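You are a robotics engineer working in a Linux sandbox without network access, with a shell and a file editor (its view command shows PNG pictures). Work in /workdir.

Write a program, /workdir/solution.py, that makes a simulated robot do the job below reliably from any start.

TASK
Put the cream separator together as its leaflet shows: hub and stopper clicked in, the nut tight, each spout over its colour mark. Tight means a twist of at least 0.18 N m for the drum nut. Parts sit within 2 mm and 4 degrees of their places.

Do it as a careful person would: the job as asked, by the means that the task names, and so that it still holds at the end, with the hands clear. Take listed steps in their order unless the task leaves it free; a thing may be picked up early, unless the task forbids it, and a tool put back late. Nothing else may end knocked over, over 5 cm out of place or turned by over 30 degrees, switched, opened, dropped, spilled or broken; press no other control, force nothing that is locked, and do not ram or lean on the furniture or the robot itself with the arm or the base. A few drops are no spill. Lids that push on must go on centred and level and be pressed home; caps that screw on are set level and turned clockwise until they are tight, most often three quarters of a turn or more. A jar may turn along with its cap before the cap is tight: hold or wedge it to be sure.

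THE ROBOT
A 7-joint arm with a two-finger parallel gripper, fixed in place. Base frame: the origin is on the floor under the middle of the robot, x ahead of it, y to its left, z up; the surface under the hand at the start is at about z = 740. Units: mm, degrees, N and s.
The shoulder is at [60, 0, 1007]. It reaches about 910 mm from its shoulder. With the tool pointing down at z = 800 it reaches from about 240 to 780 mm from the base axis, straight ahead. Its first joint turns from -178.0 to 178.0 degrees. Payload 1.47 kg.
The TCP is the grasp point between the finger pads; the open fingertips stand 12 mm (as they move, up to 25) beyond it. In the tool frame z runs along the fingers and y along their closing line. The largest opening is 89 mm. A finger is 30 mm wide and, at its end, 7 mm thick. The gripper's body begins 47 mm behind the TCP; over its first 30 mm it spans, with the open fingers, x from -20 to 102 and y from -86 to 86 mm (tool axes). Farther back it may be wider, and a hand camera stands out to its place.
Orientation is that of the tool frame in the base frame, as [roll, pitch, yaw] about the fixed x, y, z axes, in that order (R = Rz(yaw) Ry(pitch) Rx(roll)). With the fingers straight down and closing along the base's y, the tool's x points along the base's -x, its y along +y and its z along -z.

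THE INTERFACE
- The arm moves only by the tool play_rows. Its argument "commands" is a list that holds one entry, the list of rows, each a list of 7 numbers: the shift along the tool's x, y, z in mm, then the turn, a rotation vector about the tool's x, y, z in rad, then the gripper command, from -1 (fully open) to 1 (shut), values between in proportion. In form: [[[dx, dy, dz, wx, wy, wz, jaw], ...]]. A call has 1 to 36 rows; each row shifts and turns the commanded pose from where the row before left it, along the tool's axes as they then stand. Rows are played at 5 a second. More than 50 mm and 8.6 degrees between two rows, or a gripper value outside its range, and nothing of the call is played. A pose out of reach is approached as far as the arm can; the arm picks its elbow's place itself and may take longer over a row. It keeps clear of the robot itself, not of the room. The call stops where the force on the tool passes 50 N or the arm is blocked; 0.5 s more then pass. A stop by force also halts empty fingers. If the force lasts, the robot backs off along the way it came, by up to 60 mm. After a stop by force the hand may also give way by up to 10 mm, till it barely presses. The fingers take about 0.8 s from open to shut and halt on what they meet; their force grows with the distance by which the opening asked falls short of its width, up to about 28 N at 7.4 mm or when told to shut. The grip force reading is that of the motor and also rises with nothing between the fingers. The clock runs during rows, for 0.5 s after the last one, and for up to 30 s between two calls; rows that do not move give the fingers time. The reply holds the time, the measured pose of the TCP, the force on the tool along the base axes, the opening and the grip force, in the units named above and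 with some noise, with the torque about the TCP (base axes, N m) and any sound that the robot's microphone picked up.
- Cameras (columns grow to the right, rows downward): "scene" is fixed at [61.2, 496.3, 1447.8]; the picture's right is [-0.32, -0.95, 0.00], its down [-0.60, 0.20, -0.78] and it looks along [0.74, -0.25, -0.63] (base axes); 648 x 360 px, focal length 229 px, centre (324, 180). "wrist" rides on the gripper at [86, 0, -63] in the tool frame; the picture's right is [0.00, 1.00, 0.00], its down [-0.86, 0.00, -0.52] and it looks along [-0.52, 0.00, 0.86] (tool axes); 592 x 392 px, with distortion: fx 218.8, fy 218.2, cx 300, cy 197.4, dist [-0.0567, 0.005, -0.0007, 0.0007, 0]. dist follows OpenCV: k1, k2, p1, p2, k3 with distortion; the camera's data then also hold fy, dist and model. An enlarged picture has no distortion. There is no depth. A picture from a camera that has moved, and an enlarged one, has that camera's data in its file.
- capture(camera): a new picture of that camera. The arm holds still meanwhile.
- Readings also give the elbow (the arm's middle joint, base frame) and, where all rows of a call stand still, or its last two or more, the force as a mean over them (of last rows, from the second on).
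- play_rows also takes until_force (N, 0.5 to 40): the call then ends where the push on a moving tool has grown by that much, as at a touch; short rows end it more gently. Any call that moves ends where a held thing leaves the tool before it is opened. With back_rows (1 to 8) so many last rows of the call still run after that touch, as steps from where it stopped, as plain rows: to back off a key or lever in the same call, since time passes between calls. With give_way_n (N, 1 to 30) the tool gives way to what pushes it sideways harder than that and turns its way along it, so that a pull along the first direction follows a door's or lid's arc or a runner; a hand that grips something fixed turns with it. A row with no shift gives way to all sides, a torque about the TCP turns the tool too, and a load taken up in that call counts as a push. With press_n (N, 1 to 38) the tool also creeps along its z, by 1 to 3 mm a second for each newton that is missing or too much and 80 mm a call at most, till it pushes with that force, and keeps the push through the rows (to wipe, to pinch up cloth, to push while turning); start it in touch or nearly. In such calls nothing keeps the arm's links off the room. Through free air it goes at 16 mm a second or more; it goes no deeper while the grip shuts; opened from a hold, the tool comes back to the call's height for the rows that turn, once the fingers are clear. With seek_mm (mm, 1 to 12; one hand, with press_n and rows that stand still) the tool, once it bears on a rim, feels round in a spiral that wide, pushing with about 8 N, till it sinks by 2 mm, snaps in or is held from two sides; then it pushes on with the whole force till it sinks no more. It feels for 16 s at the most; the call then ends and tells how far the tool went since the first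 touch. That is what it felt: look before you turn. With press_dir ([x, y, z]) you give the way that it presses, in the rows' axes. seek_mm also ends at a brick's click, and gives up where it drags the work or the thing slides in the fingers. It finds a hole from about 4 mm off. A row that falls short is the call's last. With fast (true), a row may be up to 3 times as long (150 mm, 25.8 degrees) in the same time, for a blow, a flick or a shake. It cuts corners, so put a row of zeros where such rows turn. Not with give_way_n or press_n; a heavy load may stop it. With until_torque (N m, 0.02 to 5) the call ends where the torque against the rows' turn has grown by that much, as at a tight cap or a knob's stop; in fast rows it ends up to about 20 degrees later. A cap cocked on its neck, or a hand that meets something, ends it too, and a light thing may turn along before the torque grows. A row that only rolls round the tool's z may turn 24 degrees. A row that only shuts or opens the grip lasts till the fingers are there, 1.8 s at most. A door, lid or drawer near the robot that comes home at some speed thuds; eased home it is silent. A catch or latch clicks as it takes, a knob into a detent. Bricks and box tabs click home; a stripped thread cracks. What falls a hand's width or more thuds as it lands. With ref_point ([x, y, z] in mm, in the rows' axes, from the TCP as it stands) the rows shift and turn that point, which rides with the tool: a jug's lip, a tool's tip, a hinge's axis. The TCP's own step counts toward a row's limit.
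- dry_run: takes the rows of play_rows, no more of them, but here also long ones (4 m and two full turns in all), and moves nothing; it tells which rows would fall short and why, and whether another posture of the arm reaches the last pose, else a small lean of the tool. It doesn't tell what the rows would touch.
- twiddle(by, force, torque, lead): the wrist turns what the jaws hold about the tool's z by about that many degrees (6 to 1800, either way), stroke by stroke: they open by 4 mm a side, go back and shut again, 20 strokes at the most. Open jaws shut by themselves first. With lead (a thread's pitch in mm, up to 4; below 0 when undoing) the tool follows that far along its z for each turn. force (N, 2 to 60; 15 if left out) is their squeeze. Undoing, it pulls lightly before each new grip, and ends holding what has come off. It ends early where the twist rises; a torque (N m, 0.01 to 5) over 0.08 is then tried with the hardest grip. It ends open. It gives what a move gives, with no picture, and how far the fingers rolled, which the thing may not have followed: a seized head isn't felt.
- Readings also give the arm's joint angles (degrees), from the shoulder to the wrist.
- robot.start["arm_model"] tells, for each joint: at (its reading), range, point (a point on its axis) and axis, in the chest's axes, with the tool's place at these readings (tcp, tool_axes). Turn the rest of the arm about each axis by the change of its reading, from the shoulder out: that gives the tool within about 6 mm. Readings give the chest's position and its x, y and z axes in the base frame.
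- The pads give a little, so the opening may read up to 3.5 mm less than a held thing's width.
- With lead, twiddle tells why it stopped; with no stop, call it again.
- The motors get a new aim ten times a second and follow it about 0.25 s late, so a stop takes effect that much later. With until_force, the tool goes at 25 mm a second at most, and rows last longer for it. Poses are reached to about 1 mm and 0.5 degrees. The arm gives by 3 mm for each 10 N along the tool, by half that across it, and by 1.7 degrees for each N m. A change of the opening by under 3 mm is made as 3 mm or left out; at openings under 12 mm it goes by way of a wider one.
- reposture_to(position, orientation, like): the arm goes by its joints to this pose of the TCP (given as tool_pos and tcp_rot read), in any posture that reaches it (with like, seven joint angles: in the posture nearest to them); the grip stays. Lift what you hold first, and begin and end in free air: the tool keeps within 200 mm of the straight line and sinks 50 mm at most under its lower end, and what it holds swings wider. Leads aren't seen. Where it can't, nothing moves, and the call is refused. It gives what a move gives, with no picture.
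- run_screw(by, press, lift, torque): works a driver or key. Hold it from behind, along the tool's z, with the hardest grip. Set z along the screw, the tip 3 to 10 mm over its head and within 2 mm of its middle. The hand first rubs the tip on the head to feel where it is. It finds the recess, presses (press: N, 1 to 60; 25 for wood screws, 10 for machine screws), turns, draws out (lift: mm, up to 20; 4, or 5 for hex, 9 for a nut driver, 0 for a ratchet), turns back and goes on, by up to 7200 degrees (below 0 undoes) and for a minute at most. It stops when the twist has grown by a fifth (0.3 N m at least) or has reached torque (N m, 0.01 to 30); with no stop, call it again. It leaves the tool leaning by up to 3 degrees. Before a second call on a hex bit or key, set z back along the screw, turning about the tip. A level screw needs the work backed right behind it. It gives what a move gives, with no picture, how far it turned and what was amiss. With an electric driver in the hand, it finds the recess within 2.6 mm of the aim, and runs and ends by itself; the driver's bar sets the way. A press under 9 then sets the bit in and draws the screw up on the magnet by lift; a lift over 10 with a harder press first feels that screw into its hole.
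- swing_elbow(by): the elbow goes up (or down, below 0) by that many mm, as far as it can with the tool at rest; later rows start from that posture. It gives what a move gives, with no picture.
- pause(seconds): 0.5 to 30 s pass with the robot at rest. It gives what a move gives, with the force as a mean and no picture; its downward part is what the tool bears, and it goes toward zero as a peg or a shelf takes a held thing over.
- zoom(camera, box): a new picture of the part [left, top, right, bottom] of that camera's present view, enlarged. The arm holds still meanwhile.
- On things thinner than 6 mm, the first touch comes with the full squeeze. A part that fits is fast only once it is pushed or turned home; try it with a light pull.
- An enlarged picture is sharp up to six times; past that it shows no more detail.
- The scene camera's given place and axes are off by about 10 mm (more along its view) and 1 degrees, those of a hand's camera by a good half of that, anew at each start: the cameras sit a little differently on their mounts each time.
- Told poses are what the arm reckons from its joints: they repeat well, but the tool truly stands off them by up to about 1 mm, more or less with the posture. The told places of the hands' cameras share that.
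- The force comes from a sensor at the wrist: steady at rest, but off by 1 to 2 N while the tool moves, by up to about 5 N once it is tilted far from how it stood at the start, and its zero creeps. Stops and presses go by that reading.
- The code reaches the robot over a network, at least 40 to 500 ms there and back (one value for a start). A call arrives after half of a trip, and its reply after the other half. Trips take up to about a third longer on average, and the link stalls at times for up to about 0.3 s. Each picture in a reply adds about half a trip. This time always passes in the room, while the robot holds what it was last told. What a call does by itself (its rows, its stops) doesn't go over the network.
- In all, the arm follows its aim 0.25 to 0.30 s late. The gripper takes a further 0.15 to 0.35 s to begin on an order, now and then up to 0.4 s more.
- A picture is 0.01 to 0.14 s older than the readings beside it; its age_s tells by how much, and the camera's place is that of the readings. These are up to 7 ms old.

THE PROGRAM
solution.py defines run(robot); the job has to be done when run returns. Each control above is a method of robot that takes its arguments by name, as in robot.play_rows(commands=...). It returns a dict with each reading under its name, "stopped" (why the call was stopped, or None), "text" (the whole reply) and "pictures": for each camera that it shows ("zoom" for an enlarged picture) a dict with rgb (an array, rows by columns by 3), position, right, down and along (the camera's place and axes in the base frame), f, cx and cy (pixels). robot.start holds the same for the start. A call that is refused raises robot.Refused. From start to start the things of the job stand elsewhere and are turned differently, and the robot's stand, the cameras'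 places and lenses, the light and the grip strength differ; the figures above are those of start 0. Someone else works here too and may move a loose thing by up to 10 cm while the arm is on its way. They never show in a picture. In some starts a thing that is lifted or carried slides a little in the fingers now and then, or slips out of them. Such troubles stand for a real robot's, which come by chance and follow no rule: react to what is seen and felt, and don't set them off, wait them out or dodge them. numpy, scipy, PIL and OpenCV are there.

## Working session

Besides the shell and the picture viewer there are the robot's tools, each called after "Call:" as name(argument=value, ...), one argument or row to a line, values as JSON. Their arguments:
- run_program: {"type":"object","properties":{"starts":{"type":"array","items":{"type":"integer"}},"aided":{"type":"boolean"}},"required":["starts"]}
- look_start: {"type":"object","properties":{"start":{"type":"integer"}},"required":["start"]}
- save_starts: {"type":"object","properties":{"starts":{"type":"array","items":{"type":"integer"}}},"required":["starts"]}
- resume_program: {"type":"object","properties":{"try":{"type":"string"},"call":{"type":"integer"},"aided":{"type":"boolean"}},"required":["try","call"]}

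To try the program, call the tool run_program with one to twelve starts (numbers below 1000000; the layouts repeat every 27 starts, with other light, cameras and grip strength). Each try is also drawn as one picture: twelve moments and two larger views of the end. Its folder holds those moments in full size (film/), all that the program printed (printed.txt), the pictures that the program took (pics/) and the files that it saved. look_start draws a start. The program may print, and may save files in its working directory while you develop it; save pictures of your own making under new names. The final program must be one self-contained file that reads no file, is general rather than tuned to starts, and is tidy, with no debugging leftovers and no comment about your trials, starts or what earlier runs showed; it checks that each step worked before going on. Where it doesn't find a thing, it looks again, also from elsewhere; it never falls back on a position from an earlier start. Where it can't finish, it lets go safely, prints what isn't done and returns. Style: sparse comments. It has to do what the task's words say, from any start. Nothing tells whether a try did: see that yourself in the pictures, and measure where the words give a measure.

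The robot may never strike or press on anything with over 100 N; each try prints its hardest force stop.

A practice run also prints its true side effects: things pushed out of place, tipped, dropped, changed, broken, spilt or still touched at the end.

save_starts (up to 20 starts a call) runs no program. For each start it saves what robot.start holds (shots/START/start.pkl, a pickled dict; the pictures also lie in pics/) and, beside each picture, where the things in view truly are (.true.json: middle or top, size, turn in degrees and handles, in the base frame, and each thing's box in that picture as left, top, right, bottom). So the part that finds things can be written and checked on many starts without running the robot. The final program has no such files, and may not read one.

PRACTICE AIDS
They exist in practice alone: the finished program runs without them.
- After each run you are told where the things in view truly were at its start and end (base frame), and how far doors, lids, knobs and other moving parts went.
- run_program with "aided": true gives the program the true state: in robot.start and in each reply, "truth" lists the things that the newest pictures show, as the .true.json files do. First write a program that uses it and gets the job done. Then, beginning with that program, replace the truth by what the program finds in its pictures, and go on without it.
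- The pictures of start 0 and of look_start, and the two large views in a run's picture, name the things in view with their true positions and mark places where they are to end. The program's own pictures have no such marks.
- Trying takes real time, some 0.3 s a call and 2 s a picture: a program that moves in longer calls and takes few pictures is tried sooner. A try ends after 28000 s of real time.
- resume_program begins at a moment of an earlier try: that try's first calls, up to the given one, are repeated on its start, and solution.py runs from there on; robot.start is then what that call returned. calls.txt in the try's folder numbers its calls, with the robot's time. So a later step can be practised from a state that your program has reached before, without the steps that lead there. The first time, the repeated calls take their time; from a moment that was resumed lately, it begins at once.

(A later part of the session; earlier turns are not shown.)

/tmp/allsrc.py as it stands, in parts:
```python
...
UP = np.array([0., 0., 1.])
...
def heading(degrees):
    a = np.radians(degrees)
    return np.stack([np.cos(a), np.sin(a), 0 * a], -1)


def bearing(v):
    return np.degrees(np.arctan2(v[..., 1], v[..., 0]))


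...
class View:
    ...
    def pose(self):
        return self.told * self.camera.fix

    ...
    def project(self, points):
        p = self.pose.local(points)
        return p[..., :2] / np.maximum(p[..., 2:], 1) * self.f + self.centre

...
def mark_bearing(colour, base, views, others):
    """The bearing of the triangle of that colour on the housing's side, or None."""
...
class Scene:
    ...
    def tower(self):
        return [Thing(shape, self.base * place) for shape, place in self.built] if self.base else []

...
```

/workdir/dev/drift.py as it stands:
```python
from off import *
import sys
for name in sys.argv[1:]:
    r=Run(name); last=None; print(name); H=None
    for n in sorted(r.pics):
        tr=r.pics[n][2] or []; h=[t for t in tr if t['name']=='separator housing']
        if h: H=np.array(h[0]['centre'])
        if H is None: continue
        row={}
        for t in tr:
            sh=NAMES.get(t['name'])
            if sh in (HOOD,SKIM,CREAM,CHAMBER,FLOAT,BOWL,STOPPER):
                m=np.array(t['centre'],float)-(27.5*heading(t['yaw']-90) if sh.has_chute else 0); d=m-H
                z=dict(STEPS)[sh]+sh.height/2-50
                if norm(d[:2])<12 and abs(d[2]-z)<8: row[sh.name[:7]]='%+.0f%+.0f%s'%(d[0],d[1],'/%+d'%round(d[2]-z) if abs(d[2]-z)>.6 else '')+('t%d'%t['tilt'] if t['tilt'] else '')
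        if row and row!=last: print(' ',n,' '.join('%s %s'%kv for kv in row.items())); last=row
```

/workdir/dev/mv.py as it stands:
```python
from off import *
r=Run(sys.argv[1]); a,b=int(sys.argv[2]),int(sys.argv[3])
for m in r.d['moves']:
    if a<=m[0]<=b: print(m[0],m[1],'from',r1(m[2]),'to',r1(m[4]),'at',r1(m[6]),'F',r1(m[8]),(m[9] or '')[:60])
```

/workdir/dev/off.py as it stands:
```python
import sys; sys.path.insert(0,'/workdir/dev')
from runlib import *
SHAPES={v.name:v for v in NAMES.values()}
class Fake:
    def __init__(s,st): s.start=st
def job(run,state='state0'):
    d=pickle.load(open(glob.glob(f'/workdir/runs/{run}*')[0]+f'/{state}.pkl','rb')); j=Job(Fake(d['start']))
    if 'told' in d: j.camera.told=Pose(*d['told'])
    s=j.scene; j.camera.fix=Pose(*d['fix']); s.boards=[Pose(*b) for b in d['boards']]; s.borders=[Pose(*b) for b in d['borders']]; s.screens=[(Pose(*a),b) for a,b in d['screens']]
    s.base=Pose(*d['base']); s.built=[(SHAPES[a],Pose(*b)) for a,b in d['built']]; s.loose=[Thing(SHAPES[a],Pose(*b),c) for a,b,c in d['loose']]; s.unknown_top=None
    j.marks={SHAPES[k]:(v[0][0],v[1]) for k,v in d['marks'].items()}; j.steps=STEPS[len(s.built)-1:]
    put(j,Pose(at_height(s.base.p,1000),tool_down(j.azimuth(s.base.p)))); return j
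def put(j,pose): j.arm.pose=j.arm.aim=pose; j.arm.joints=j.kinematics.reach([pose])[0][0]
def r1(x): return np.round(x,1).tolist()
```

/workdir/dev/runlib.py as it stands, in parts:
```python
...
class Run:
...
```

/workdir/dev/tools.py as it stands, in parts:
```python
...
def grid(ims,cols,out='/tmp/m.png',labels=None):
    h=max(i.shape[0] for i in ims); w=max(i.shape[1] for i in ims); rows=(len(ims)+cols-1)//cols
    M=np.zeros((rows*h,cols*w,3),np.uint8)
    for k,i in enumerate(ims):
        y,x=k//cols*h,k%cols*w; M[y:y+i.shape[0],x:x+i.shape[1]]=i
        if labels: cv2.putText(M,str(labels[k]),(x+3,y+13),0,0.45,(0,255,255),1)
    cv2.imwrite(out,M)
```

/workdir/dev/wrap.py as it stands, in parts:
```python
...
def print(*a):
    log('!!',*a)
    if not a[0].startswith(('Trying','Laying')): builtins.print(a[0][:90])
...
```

```bash
cd /workdir && ./py dev/drift.py 055_start13 055_start14 055_start18 055_start23; dev/lg 055_start18 74 125 | cut -c1-190
```

```text
055_start13
  347 hood -2-1
  362 hood -1+0
  439 hood -1+0 skim mi -1+0
  468 hood -1+0 skim mi -1+0 cream s -1+0
  495 hood -1+0 skim mi -1+0 cream s -1+0 float c -1+1
  517 hood -1+0 skim mi -1+0 cream s -1+0 float c -1+1 float -1+1
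  544 hood -1+0 skim mi -1+0 cream s -1+0 float c -1+1 float +0+0
  567 hood -1+0 skim mi -1+0 cream s -1+0 float c -1+1 float +0+0 milk bo -1+1
  582 hood -1+0 skim mi -1+0 cream s -1+0 float c -1+0 float -1-1 milk bo -1+0
  618 hood -1+0 skim mi -1+0 cream s -1+0 float c -1+0 float -1-1 milk bo -1-1 stopper -1-1
  644 hood -1+0 skim mi -1+0 cream s -1+0 float c -1+0 float +0-1 milk bo +0+0 stopper +0+0
  664 hood -1+0 skim mi -1+0 cream s -1+0 float c -1+0 float +0-1 milk bo -1+0 stopper -1+0
055_start14
  337 hood +1-1
  358 hood +0-1
  431 hood +0-1 skim mi +0-0
  455 hood +0-1 skim mi -2+1
  470 hood +0-1 skim mi +0-1
  480 hood +0-1 skim mi -2+0
  521 hood +0-1 skim mi -2+0 cream s -0-1
  536 hood +0-1 skim mi -2+0
  545 hood +0-1 skim mi -2+0 cream s -0-1
  570 hood +0-1 skim mi -2+0 cream s -0-1 float c -1+0
  592 hood +0-1 skim mi -2+0 cream s -0-1 float c -1+0 float -1+0
  639 hood +0-1 skim mi -2+0 cream s -0-1 float c -1+0 float -1+0 milk bo +0+0
  699 hood +0-1 skim mi -2+0 cream s -0-1 float c +0+0 float +0+1 milk bo +0+0
055_start18
  337 hood +2+0
  358 hood +1+0
  444 hood +1+0 skim mi -0+0
  478 hood +1+0 skim mi -0+0 cream s -1+1
  503 hood +1+0 skim mi -0+0 cream s -1+1 float c +0+0
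  525 hood +1+0 skim mi -0+0 cream s -1+1 float c +0+1 float +1+1
  540 hood +1+0 skim mi -0+0 cream s -1+1 float c +0+1 float +0+0
  569 hood +1+0 skim mi -0+0 cream s -1+1 float c +0+1 float +1+0 milk bo +1+0
  586 hood +1+0 skim mi -0+0 cream s -1+1 float c -1+1 float +0+1 milk bo +0+1
  624 hood +1+0 skim mi -0+0 cream s -1+1 float c -1+1 float +0+1 milk bo +0+0
  654 hood +1+0 skim mi -0+0 cream s +0+1 float c +0+1 float +0+1 milk bo +0+0
055_start23
  331 hood -1+1
  370 hood -1+0
  448 hood -1+0 skim mi -1+0
  472 hood -1+0 skim mi -1+0 cream s -0+0
  502 hood -1+0 skim mi -1+0 cream s -0-1
  524 hood -1+0 skim mi -1+0 cream s -0-1 float c -1+0
  547 hood -1+0 skim mi -1+0 cream s -0-1 float c -1+0 float +0+1
  574 hood -1+0 skim mi -1+0 cream s -0-1 float c -1+0 float +0+0
  595 hood -1+0 skim mi -1-0 cream s -0+0 float c +0+0 float +1-1 milk bo +0+0
  621 hood -1+0 skim mi -1-0 cream s -0+0 float c -1+0 float +0-1 milk bo -2+1
  657 hood -1+0 skim mi -1-0 cream s -0+0 float c +0+0 float +0+0 milk bo -1+1
  673 hood -1+0 skim mi -1-0 cream s -0+0 float c +0+0 float +0+0 milk bo +0+0
[74] tower True 0.29 [537.9,77.5,739.5] err [-0.1,1.5,-0.4] tilt 0.0/0
[74] survey; boards [([540.6,340.5],-89.8),([547.5,-209.0],-86.7)] screens [[-1.0,236.3],[8.1,283.4],[334.3,-19.5]]
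[74] cream spout [452.8,-266.6,771.0] 0.73 err [0.5,1.1,0.0] tilt 0.0/0 yaw -0.5
[74] milk bowl [617.3,-165.0,783.0] 0.61 err [0.3,1.0,0.0] tilt 0.0/0
[74] skim milk spout [447.1,-114.7,771.0] 0.67 err [-0.5,1.0,0.0] tilt 0.0/0 yaw -0.5
[74] float chamber [668.0,507.5,763.7] 0.67 err [-1.0,1.5,0.7] tilt 8.0/8
[74] float [708.0,-356.2,759.2] 0.77 err [0.0,0.8,1.2] tilt 1.3/0
[74] cone disc [530.8,211.3,767.0] 0.75 err [-0.2,1.3,0.0] tilt 0.0/0
[74] hood [697.4,327.0,777.0] 0.64 err [-0.6,1.0,-0.0] tilt 0.0/0
[74] stopper [596.9,-396.5,751.0] 0.62 no truth
[74] long necked disc [479.9,472.0,763.0] 0.58 err [-0.1,1.0,1.0] tilt 0.8/0
[74] gasket [430.4,296.7,760.0] 0.54 err [-0.6,0.7,0.0] tilt 0.0/0
[74] cone disc [612.3,320.7,759.0] 0.54 err [-0.7,1.7,0.0] tilt 0.0/0
[74] cone disc [371.9,370.9,757.7] 0.54 err [-0.1,0.9,0.7] tilt 21.3/19
[74] cone disc [398.2,517.0,756.6] 0.53 err [-0.8,2.0,1.6] tilt 20.3/16
[74] cone disc [529.1,339.4,759.0] 0.52 err [-0.9,1.4,0.0] tilt 0.0/0
[74] hub [680.8,175.9,764.6] 0.41 err [-3.2,2.9,5.6] tilt 108.0/108
[74] nut [390.1,176.8,755.8] 0.53 err [0.1,0.8,-0.2] tilt 4.3/1
[74] plan hub None
[74] plan hub cost 3.4 w 18 lean 102 tool tilt 13 [671.4,166.1,778.1]
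[78] confirm hub moved 6.8 0.60 err [-0.4,1.2,-0.3] tilt 107.8/108
[78] plan hub cost 4.0 w 18 lean 102 tool tilt 13 [674.4,163.7,775.1]
[81] confirm hub moved 0.1 0.64 err [-0.3,1.2,-0.3] tilt 107.8/108
[85] gripped w 18.0 reach 6 short 0.1
[87] held 0.81 shift [-0.0,-0.0,-0.2] turn 0.1 err [-0.8,1.6,-1.0] tilt 107.7/107
[87] plan hub cost 8.2 w 18 lean 84 tool tilt 24 [640.3,-10.1,779.1]
[92] laid [644.9,-7.5,759.8]
[92] plan hub cost 8.2 w 18 lean 84 tool tilt 24 [640.3,-10.1,779.1]
[97] confirm hub moved 1.9 0.65 err [0.8,1.4,-0.3] tilt 108.3/108
[103] !! Trying again: the fingers did not get round the hub.
[108] search ['hub'] [('hub',[643.4,-4.8,759.9],'0.58','err [-0.6,1.2,-0.1] tilt 108.0/108')]
[108] plan hub cost 11.5 w 18 lean 84 tool tilt 24 [632.9,-11.6,779.1]
[112] confirm hub moved 0.4 0.59 err [-0.4,1.2,-0.4] tilt 108.2/108
[116] gripped w 17.6 reach 6 short 0.0
[119] held 0.66 shift [0.5,-0.1,-0.7] turn 1.7 err [-0.2,2.0,0.8] tilt 1.6/0
[119] tower False 0.00 [537.9,77.5,739.5] err [-0.1,1.5,-0.4] tilt 0.0/0
[123] tower True 0.47 [537.8,77.3,739.5] err [-0.2,1.3,-0.4] tilt 0.0/0
[123] gauge [(51,41),(-38,42)] err [0.2,1.5,-0.4] t 
[125] held 0.64 shift [0.2,-0.2,-0.3] turn 0.4 err [-0.4,0.2,0.3] tilt 0.9/1
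[125] tower False 0.00 [538.2,77.5,739.5] err [0.2,1.5,-0.4] tilt 0.0/0
```

```bash
cd /workdir && cat dev/drift.py; dev/lg 055_start23 425 690 | cut -c1-170 | grep -E "mark|yaw|MOUNTED|nudge|\. |gauge"; ./py - <<'EOF'
from off import *
for name in '055_start23','055_start18','055_start14','055_start13':
  r=Run(name); last=None; o=[]
  for n,(p,w,tr) in r.pics.items():
    d={t['name'][:5]:t['yaw'] for t in tr or [] if t['name'] in('separator housing','skim milk spout','cream spout') and (t['centre'][2]>830 or 'hous' in t['name'])}
    if n>400 and d!=last and len(d)>1: o.append('%d:%s'%(n,'/'.join('%d'%v for v in d.values()))); last=d
  print(name,' '.join(o))
EOF
```

```text
from off import *
import sys
for name in sys.argv[1:]:
    r=Run(name); last=None; print(name); H=None
    for n in sorted(r.pics):
        tr=r.pics[n][2] or []; h=[t for t in tr if t['name']=='separator housing']
        if h: H=np.array(h[0]['centre'])
        if H is None: continue
        row={}
        for t in tr:
            sh=NAMES.get(t['name'])
            if sh in (HOOD,SKIM,CREAM,CHAMBER,FLOAT,BOWL,STOPPER):
                m=np.array(t['centre'],float)-(27.5*heading(t['yaw']-90) if sh.has_chute else 0); d=m-H
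                z=dict(STEPS)[sh]+sh.height/2-50
                if norm(d[:2])<12 and abs(d[2]-z)<8: row[sh.name[:7]]='%+.0f%+.0f%s'%(d[0],d[1],'/%+d'%round(d[2]-z) if abs(d[2]-z)>.6 else '')+('t%d'%t['tilt'] if t['tilt'] else '')
        if row and row!=last: print(' ',n,' '.join('%s %s'%kv for kv in row.items())); last=row
[427] gauge [(-140,39),(128,40)] err [-1.5,0.5,0.3] t hood +0.0-2.7
[427] mark 182.5 rel -42.5
[431] confirm skim milk spout moved 1.1 0.78 err [-1.4,-0.9,0.0] tilt 0.0/0 yaw 0.5
[436] mark 182.5 rel -42.5
[439] held 0.64 shift [-0.7,-0.2,-0.9] turn 0.9 err [-0.5,-0.4,-0.3] tilt 0.9/1 yaw -0.1
[441] held 0.63 shift [-0.1,0.1,0.0] turn 0.1 err [0.0,-0.2,0.5] tilt 0.2/0 yaw 0.4
[443] held 0.70 shift [-0.1,0.0,0.1] turn 0.1 err [-0.3,0.3,0.5] tilt 0.4/1 yaw -0.1
[448] inspect True 0.70 [0.4,0.5,-0.0] err [0.1,0.1,0.2] tilt 0.0/0 yaw 0.0 views 1
[453] gauge [(-50,39),(54,39)] err [-1.9,0.3,0.3] t hood -0.2-0.6 skim mi +0.4+0.5
[453] == MOUNTED skim milk spout 90 call 453
[453] mark 270.0 rel 45.0
[456] confirm cream spout moved 1.4 0.80 err [-0.7,-0.8,-0.0] tilt 0.0/0 yaw -0.0
[461] mark 270.0 rel 45.0
[463] held 0.62 shift [-0.7,-0.1,0.0] turn 0.2 err [-1.3,-0.8,0.3] tilt 0.4/0 yaw -0.9
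[465] held 0.64 shift [-0.0,-0.0,0.0] turn 0.0 err [-0.9,-0.3,-0.2] tilt 0.1/0 yaw -0.9
[467] held 0.69 shift [-0.0,-0.1,0.1] turn 0.2 err [-1.5,0.0,0.1] tilt 0.3/0 yaw -0.9
[475] inspect True 0.63 [0.6,0.2,1.0] err [0.0,0.6,1.2] tilt 0.5/0 yaw 0.5 views 2
[479] gauge [(-49,29),(54,39)] err [-1.5,-0.8,0.3] hood -0.4+0.5 skim mi +0.3+1.5 cream s +0.1+1.4
[498] nudge 84 [0.0,0.0,126.0]
[504] gauge [(-49,29),(54,39)] err [-1.6,-0.8,0.3] hood -0.4+0.4 skim mi +0.2+1.5 cream s +0.1+0.3
[504] == MOUNTED cream spout 126 call 504
[529] gauge [(-49,29),(39,29)] err [-1.7,0.3,0.3] t skim mi +0.2+0.5 cream s +0.1-0.3 float c -0.3+0.0
[529] == MOUNTED float chamber 162 call 529
[552] gauge [(-50,29),(39,29)] err [-1.5,-0.0,0.3] skim mi +0.2+0.7 cream s +0.1+0.1 float c -0.3+0.2 float +0.1+1.0
[571] nudge 86 [0.0,0.0,171.0]
[576] gauge [(-50,29),(39,29)] err [-1.7,-0.2,0.3] skim mi +0.3+0.8 cream s +0.3+0.1 float c -0.2+0.3 float +0.1-0.3
[576] == MOUNTED float 171 call 576
[600] gauge [(-65,29),(55,29)] err [-1.5,-0.4,0.3] skim mi +0.3-0.2 cream s +0.2-0.5 float c +0.0+0.2 milk bo +0.1+0.4
[600] == MOUNTED milk bowl 188 call 600
[652] . play_rows 652 ['heard: snap'] [407.4,429.3,1033.0] F [-1.8,-2.5,24.4] w 0.0
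[659] gauge [(-65,29),(70,29)] err [-1.4,-0.4,0.3] skim mi +0.5-0.3 cream s +1.1-0.8 float c -0.2+0.5 milk bo -0.6+1.3 stopper -0.7+1.3
[670] nudge 120 [0.0,0.0,198.5]
[675] gauge [(-65,29),(69,29)] err [-1.1,-0.6,0.3] skim mi +0.3-0.1 cream s +0.8-0.5 float c -0.3+0.6 milk bo -0.2+0.3 stopper -0.6+0.8
[682] nudge 129 [0.2,-0.4,198.5]
[687] gauge [(-65,29),(69,29)] err [-1.7,-0.0,0.3] skim mi +0.6-0.3 cream s +1.1-0.7 float c -0.1+0.6 milk bo +0.3-0.2 stopper -0.1+0.3
[687] == MOUNTED stopper 198.5 call 687
055_start23 439:-45/-87 441:-45/-88 448:-45/-87 463:-45/-87/1 595:-45/-95/-6
055_start18 435:85/40 439:85/39 469:85/39/127 471:85/39/128 473:85/39/129 478:85/39/128
055_start14 422:-38/-82 426:-38/-83 431:-38/-82 470:-38/-83 512:-38/-83/9 536:-38/-83/5
055_start13 430:-44/-88 432:-44/-89 459:-44/-89/2
```

```bash
cd /workdir && dev/lg 055_start23 576 600 | cut -c1-170; ./py dev/mv.py 055_start23 574 596; ./py - <<'EOF'
from off import *
r=Run('055_start23')
for n,(p,w,tr) in r.pics.items():
    if 545<n<602: print(n,[(t['name'][:9],t['centre'],t['yaw']) for t in tr if t['name'] in('skim milk spout','cream spout','float chamber')])
EOF
```

```text
[576] tower True 0.60 [405.4,427.9,740.2] err [-1.6,-0.1,0.3] tilt 0.0/0
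[576] gauge [(-50,29),(39,29)] err [-1.7,-0.2,0.3] skim mi +0.3+0.8 cream s +0.3+0.1 float c -0.2+0.3 float +0.1-0.3
[576] == MOUNTED float 171 call 576
[576] plan milk bowl cost 1.3 w 21.6 lean 4 tool tilt 3 [608.5,304.5,788.4]
[579] confirm milk bowl moved 1.7 0.75 err [-1.2,-0.9,0.0] tilt 0.0/0
[583] gripped w 21.7 reach 9 short -0.2
[586] held 0.62 shift [-0.1,-0.1,-0.3] turn 0.1 err [-0.8,0.1,0.5] tilt 0.2/0
[586] tower True 0.62 [405.4,428.2,740.2] err [-1.6,0.2,0.3] tilt 0.0/0
[588] held 0.61 shift [-0.1,0.0,-0.1] turn 0.1 err [-1.2,-0.4,-0.0] tilt 0.1/0
[588] tower True 0.66 [405.5,427.7,740.2] err [-1.5,-0.3,0.3] tilt 0.0/0
[590] held 0.62 shift [0.0,0.0,0.0] turn 0.0 err [-0.4,-0.6,0.1] tilt 0.1/0
[590] tower True 0.64 [405.7,427.5,740.2] err [-1.3,-0.5,0.3] tilt 0.0/0
[592] lowered True [[0.0,-0.5,-0.9]] F [0.1,-0.1,-0.5] w 21.7
[595] tower False 0.00 [405.7,427.5,740.2] err [-1.3,-0.5,0.3] tilt 0.0/0
[595] inspect True 0.63 [-0.2,0.2,0.0] err [-1.5,-0.4,0.2] tilt 0.0/0 views 1
[600] tower True 0.49 [405.7,427.6,740.2] err [-1.3,-0.4,0.3] tilt 0.0/0
[600] gauge [(-65,29),(55,29)] err [-1.5,-0.4,0.3] skim mi +0.3-0.2 cream s +0.2-0.5 float c +0.0+0.2 milk bo +0.1+0.4
[600] == MOUNTED milk bowl 188 call 600
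[600] plan stopper cost 8.6 w 22 lean 66 tool tilt 23 [635.8,165.9,786.6]
575 move from [454.7, 434.4, 1054.7] to [399.2, 477.6, 1055.0] at [399.4, 477.1, 1054.6] F [0.1, -0.2, 0.8] 
578 move from [399.5, 476.9, 1054.6] to [610.6, 306.4, 843.4] at [610.0, 306.6, 842.6] F [0.0, 0.2, 0.6] 
580 feel from [610.0, 306.6, 842.6] to [609.6, 306.5, 794.9] at [609.7, 307.0, 794.7] F [0.1, 0.1, 0.7] 
581 move from [609.7, 307.0, 794.7] to [609.6, 306.5, 794.9] at [609.6, 306.9, 794.8] F [0.2, 0.1, 0.7] 
582 feel from [609.6, 306.9, 794.8] to [609.4, 306.1, 787.9] at [609.3, 306.6, 787.5] F [0.0, 0.1, 0.7] 
585 move from [609.3, 306.1, 828.8] to [400.9, 404.9, 1012.9] at [400.6, 404.3, 1012.7] F [0.1, -0.1, -0.8] 
587 feel from [400.6, 404.3, 1012.7] to [405.7, 429.9, 987.6] at [406.6, 429.4, 987.3] F [0.0, -0.1, -0.7] 
589 feel from [406.6, 429.4, 987.3] to [405.8, 429.5, 980.6] at [405.9, 429.3, 980.6] F [0.1, 0.0, -0.7] 
591 move from [405.9, 429.3, 980.6] to [406.0, 429.3, 980.6] at [405.8, 429.3, 980.6] F [0.2, 0.1, -0.6] 
592 feel from [405.8, 429.3, 980.6] to [406.0, 429.3, 962.9] at [406.0, 428.8, 964.7] F [0.1, -0.1, -0.5] stopped in row 9: the force on the tool changed by as much a
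547 [('skim milk', [379.0, 427.0, 851.0], -87.0), ('cream spo', [407.0, 400.0, 887.0], 1.0), ('float cha', [406.0, 428.0, 918.0], 6.0)]
550 [('skim milk', [379.0, 427.0, 851.0], -87.0), ('cream spo', [407.0, 400.0, 887.0], 1.0), ('float cha', [406.0, 428.0, 918.0], 6.0)]
552 [('skim milk', [379.0, 427.0, 851.0], -87.0), ('cream spo', [407.0, 400.0, 887.0], 1.0), ('float cha', [406.0, 428.0, 918.0], 6.0)]
574 [('skim milk', [379.0, 427.0, 851.0], -87.0), ('cream spo', [407.0, 400.0, 887.0], 1.0), ('float cha', [406.0, 428.0, 918.0], 6.0)]
576 [('skim milk', [379.0, 427.0, 851.0], -87.0), ('cream spo', [407.0, 400.0, 887.0], 1.0), ('float cha', [406.0, 428.0, 918.0], 6.0)]
579 [('skim milk', [379.0, 427.0, 851.0], -87.0), ('cream spo', [407.0, 400.0, 887.0], 1.0), ('float cha', [406.0, 428.0, 918.0], 6.0)]
586 [('skim milk', [379.0, 427.0, 851.0], -87.0), ('cream spo', [407.0, 400.0, 887.0], 1.0), ('float cha', [406.0, 428.0, 918.0], 6.0)]
588 [('skim milk', [379.0, 427.0, 851.0], -87.0), ('cream spo', [407.0, 400.0, 887.0], 1.0), ('float cha', [406.0, 428.0, 918.0], 6.0)]
590 [('skim milk', [379.0, 427.0, 851.0], -87.0), ('cream spo', [407.0, 400.0, 887.0], 1.0), ('float cha', [406.0, 428.0, 918.0], 6.0)]
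595 [('skim milk', [379.0, 430.0, 851.0], -95.0), ('cream spo', [404.0, 401.0, 887.0], -6.0), ('float cha', [407.0, 428.0, 918.0], -4.0)]
598 [('skim milk', [379.0, 430.0, 851.0], -95.0), ('cream spo', [404.0, 401.0, 887.0], -6.0), ('float cha', [407.0, 428.0, 918.0], -4.0)]
600 [('skim milk', [379.0, 430.0, 851.0], -95.0), ('cream spo', [404.0, 401.0, 887.0], -6.0), ('float cha', [407.0, 428.0, 918.0], -4.0)]
```

```bash
cd /workdir && for d in runs/0{38,44,49,55}_*; do [ -f $d/log.txt ] && echo $(basename $d) $(grep -h " mark " $d/log.txt | awk '{print $(NF-2)"/"$NF}' | uniq | tr '\n' ' '); done; cat > /tmp/v.py <<'EOF'
from off import *
r=Run('055_start23'); j=job('055_start23','state453'); b=j.scene.base
ns=[n for n in r.pics if 420<=n<=427]; print(ns)
ims=[]
for n in ns[-2:]:
    v=r[n]; print(n,bearing(v.pose.p-b.p),mark_bearing('grey',b,[v],j.scene.loose+j.scene.tower[1:-1]))
    im=cv2.resize(v.rgb[...,::-1],None,fx=2,fy=2,interpolation=cv2.INTER_CUBIC)
    for a,c in((180,(0,255,0)),(182.5,(255,0,255))):
      for z in range(28,70,3):
        u=v.project(b.p+heading(a)*np.interp(z,(10,81),(76,57.2))+UP*z); cv2.circle(im,tuple(((u+.5)*2).astype(int)),1,c,-1)
    u=(v.project(b.p+heading(180)*65+UP*50)*2).astype(int); x=np.clip(u[0]-250,0,im.shape[1]-500); y=np.clip(u[1]-200,0,im.shape[0]-400); ims.append(im[y:y+400,x:x+500])
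grid(ims,2)
EOF
./py /tmp/v.py
```

```text
038_start1 134.5/-44.5 224.8/45.8
038_start20 137.1/-44.9 226.6/44.6
038_start3 275.1/-44.9 4.2/44.2
038_start5
044_start0 137.2/-44.8 227.4/45.4
044_start11
044_start18 304.1/-44.9 34.1/45.1
044_start2 135.1/-44.9 224.9/44.9
044_start4 138.1/-44.9 228.3/45.3
044_start5
049_start0 137.1/-44.9 227.2/45.2
049_start10
049_start12 133.5/-45.5 223.2/44.2
049_start13 180.9/-45.1 271.0/45.0
049_start18
049_start5
049_start6
049_start7
049_start8
049_start9 179.8/-45.2 269.9/44.9
055_start10
055_start11
055_start13 180.7/-45.3 270.4/44.4
055_start14 187.1/-44.9 276.9/44.9
055_start15
055_start18 309.5/-45.5 39.2/44.2
055_start23 182.5/-42.5 270.0/45.0
055_start5
055_start7
055_start8
[425, 427]
425 -89.01432163550113 None
427 179.33351172288818 None
```

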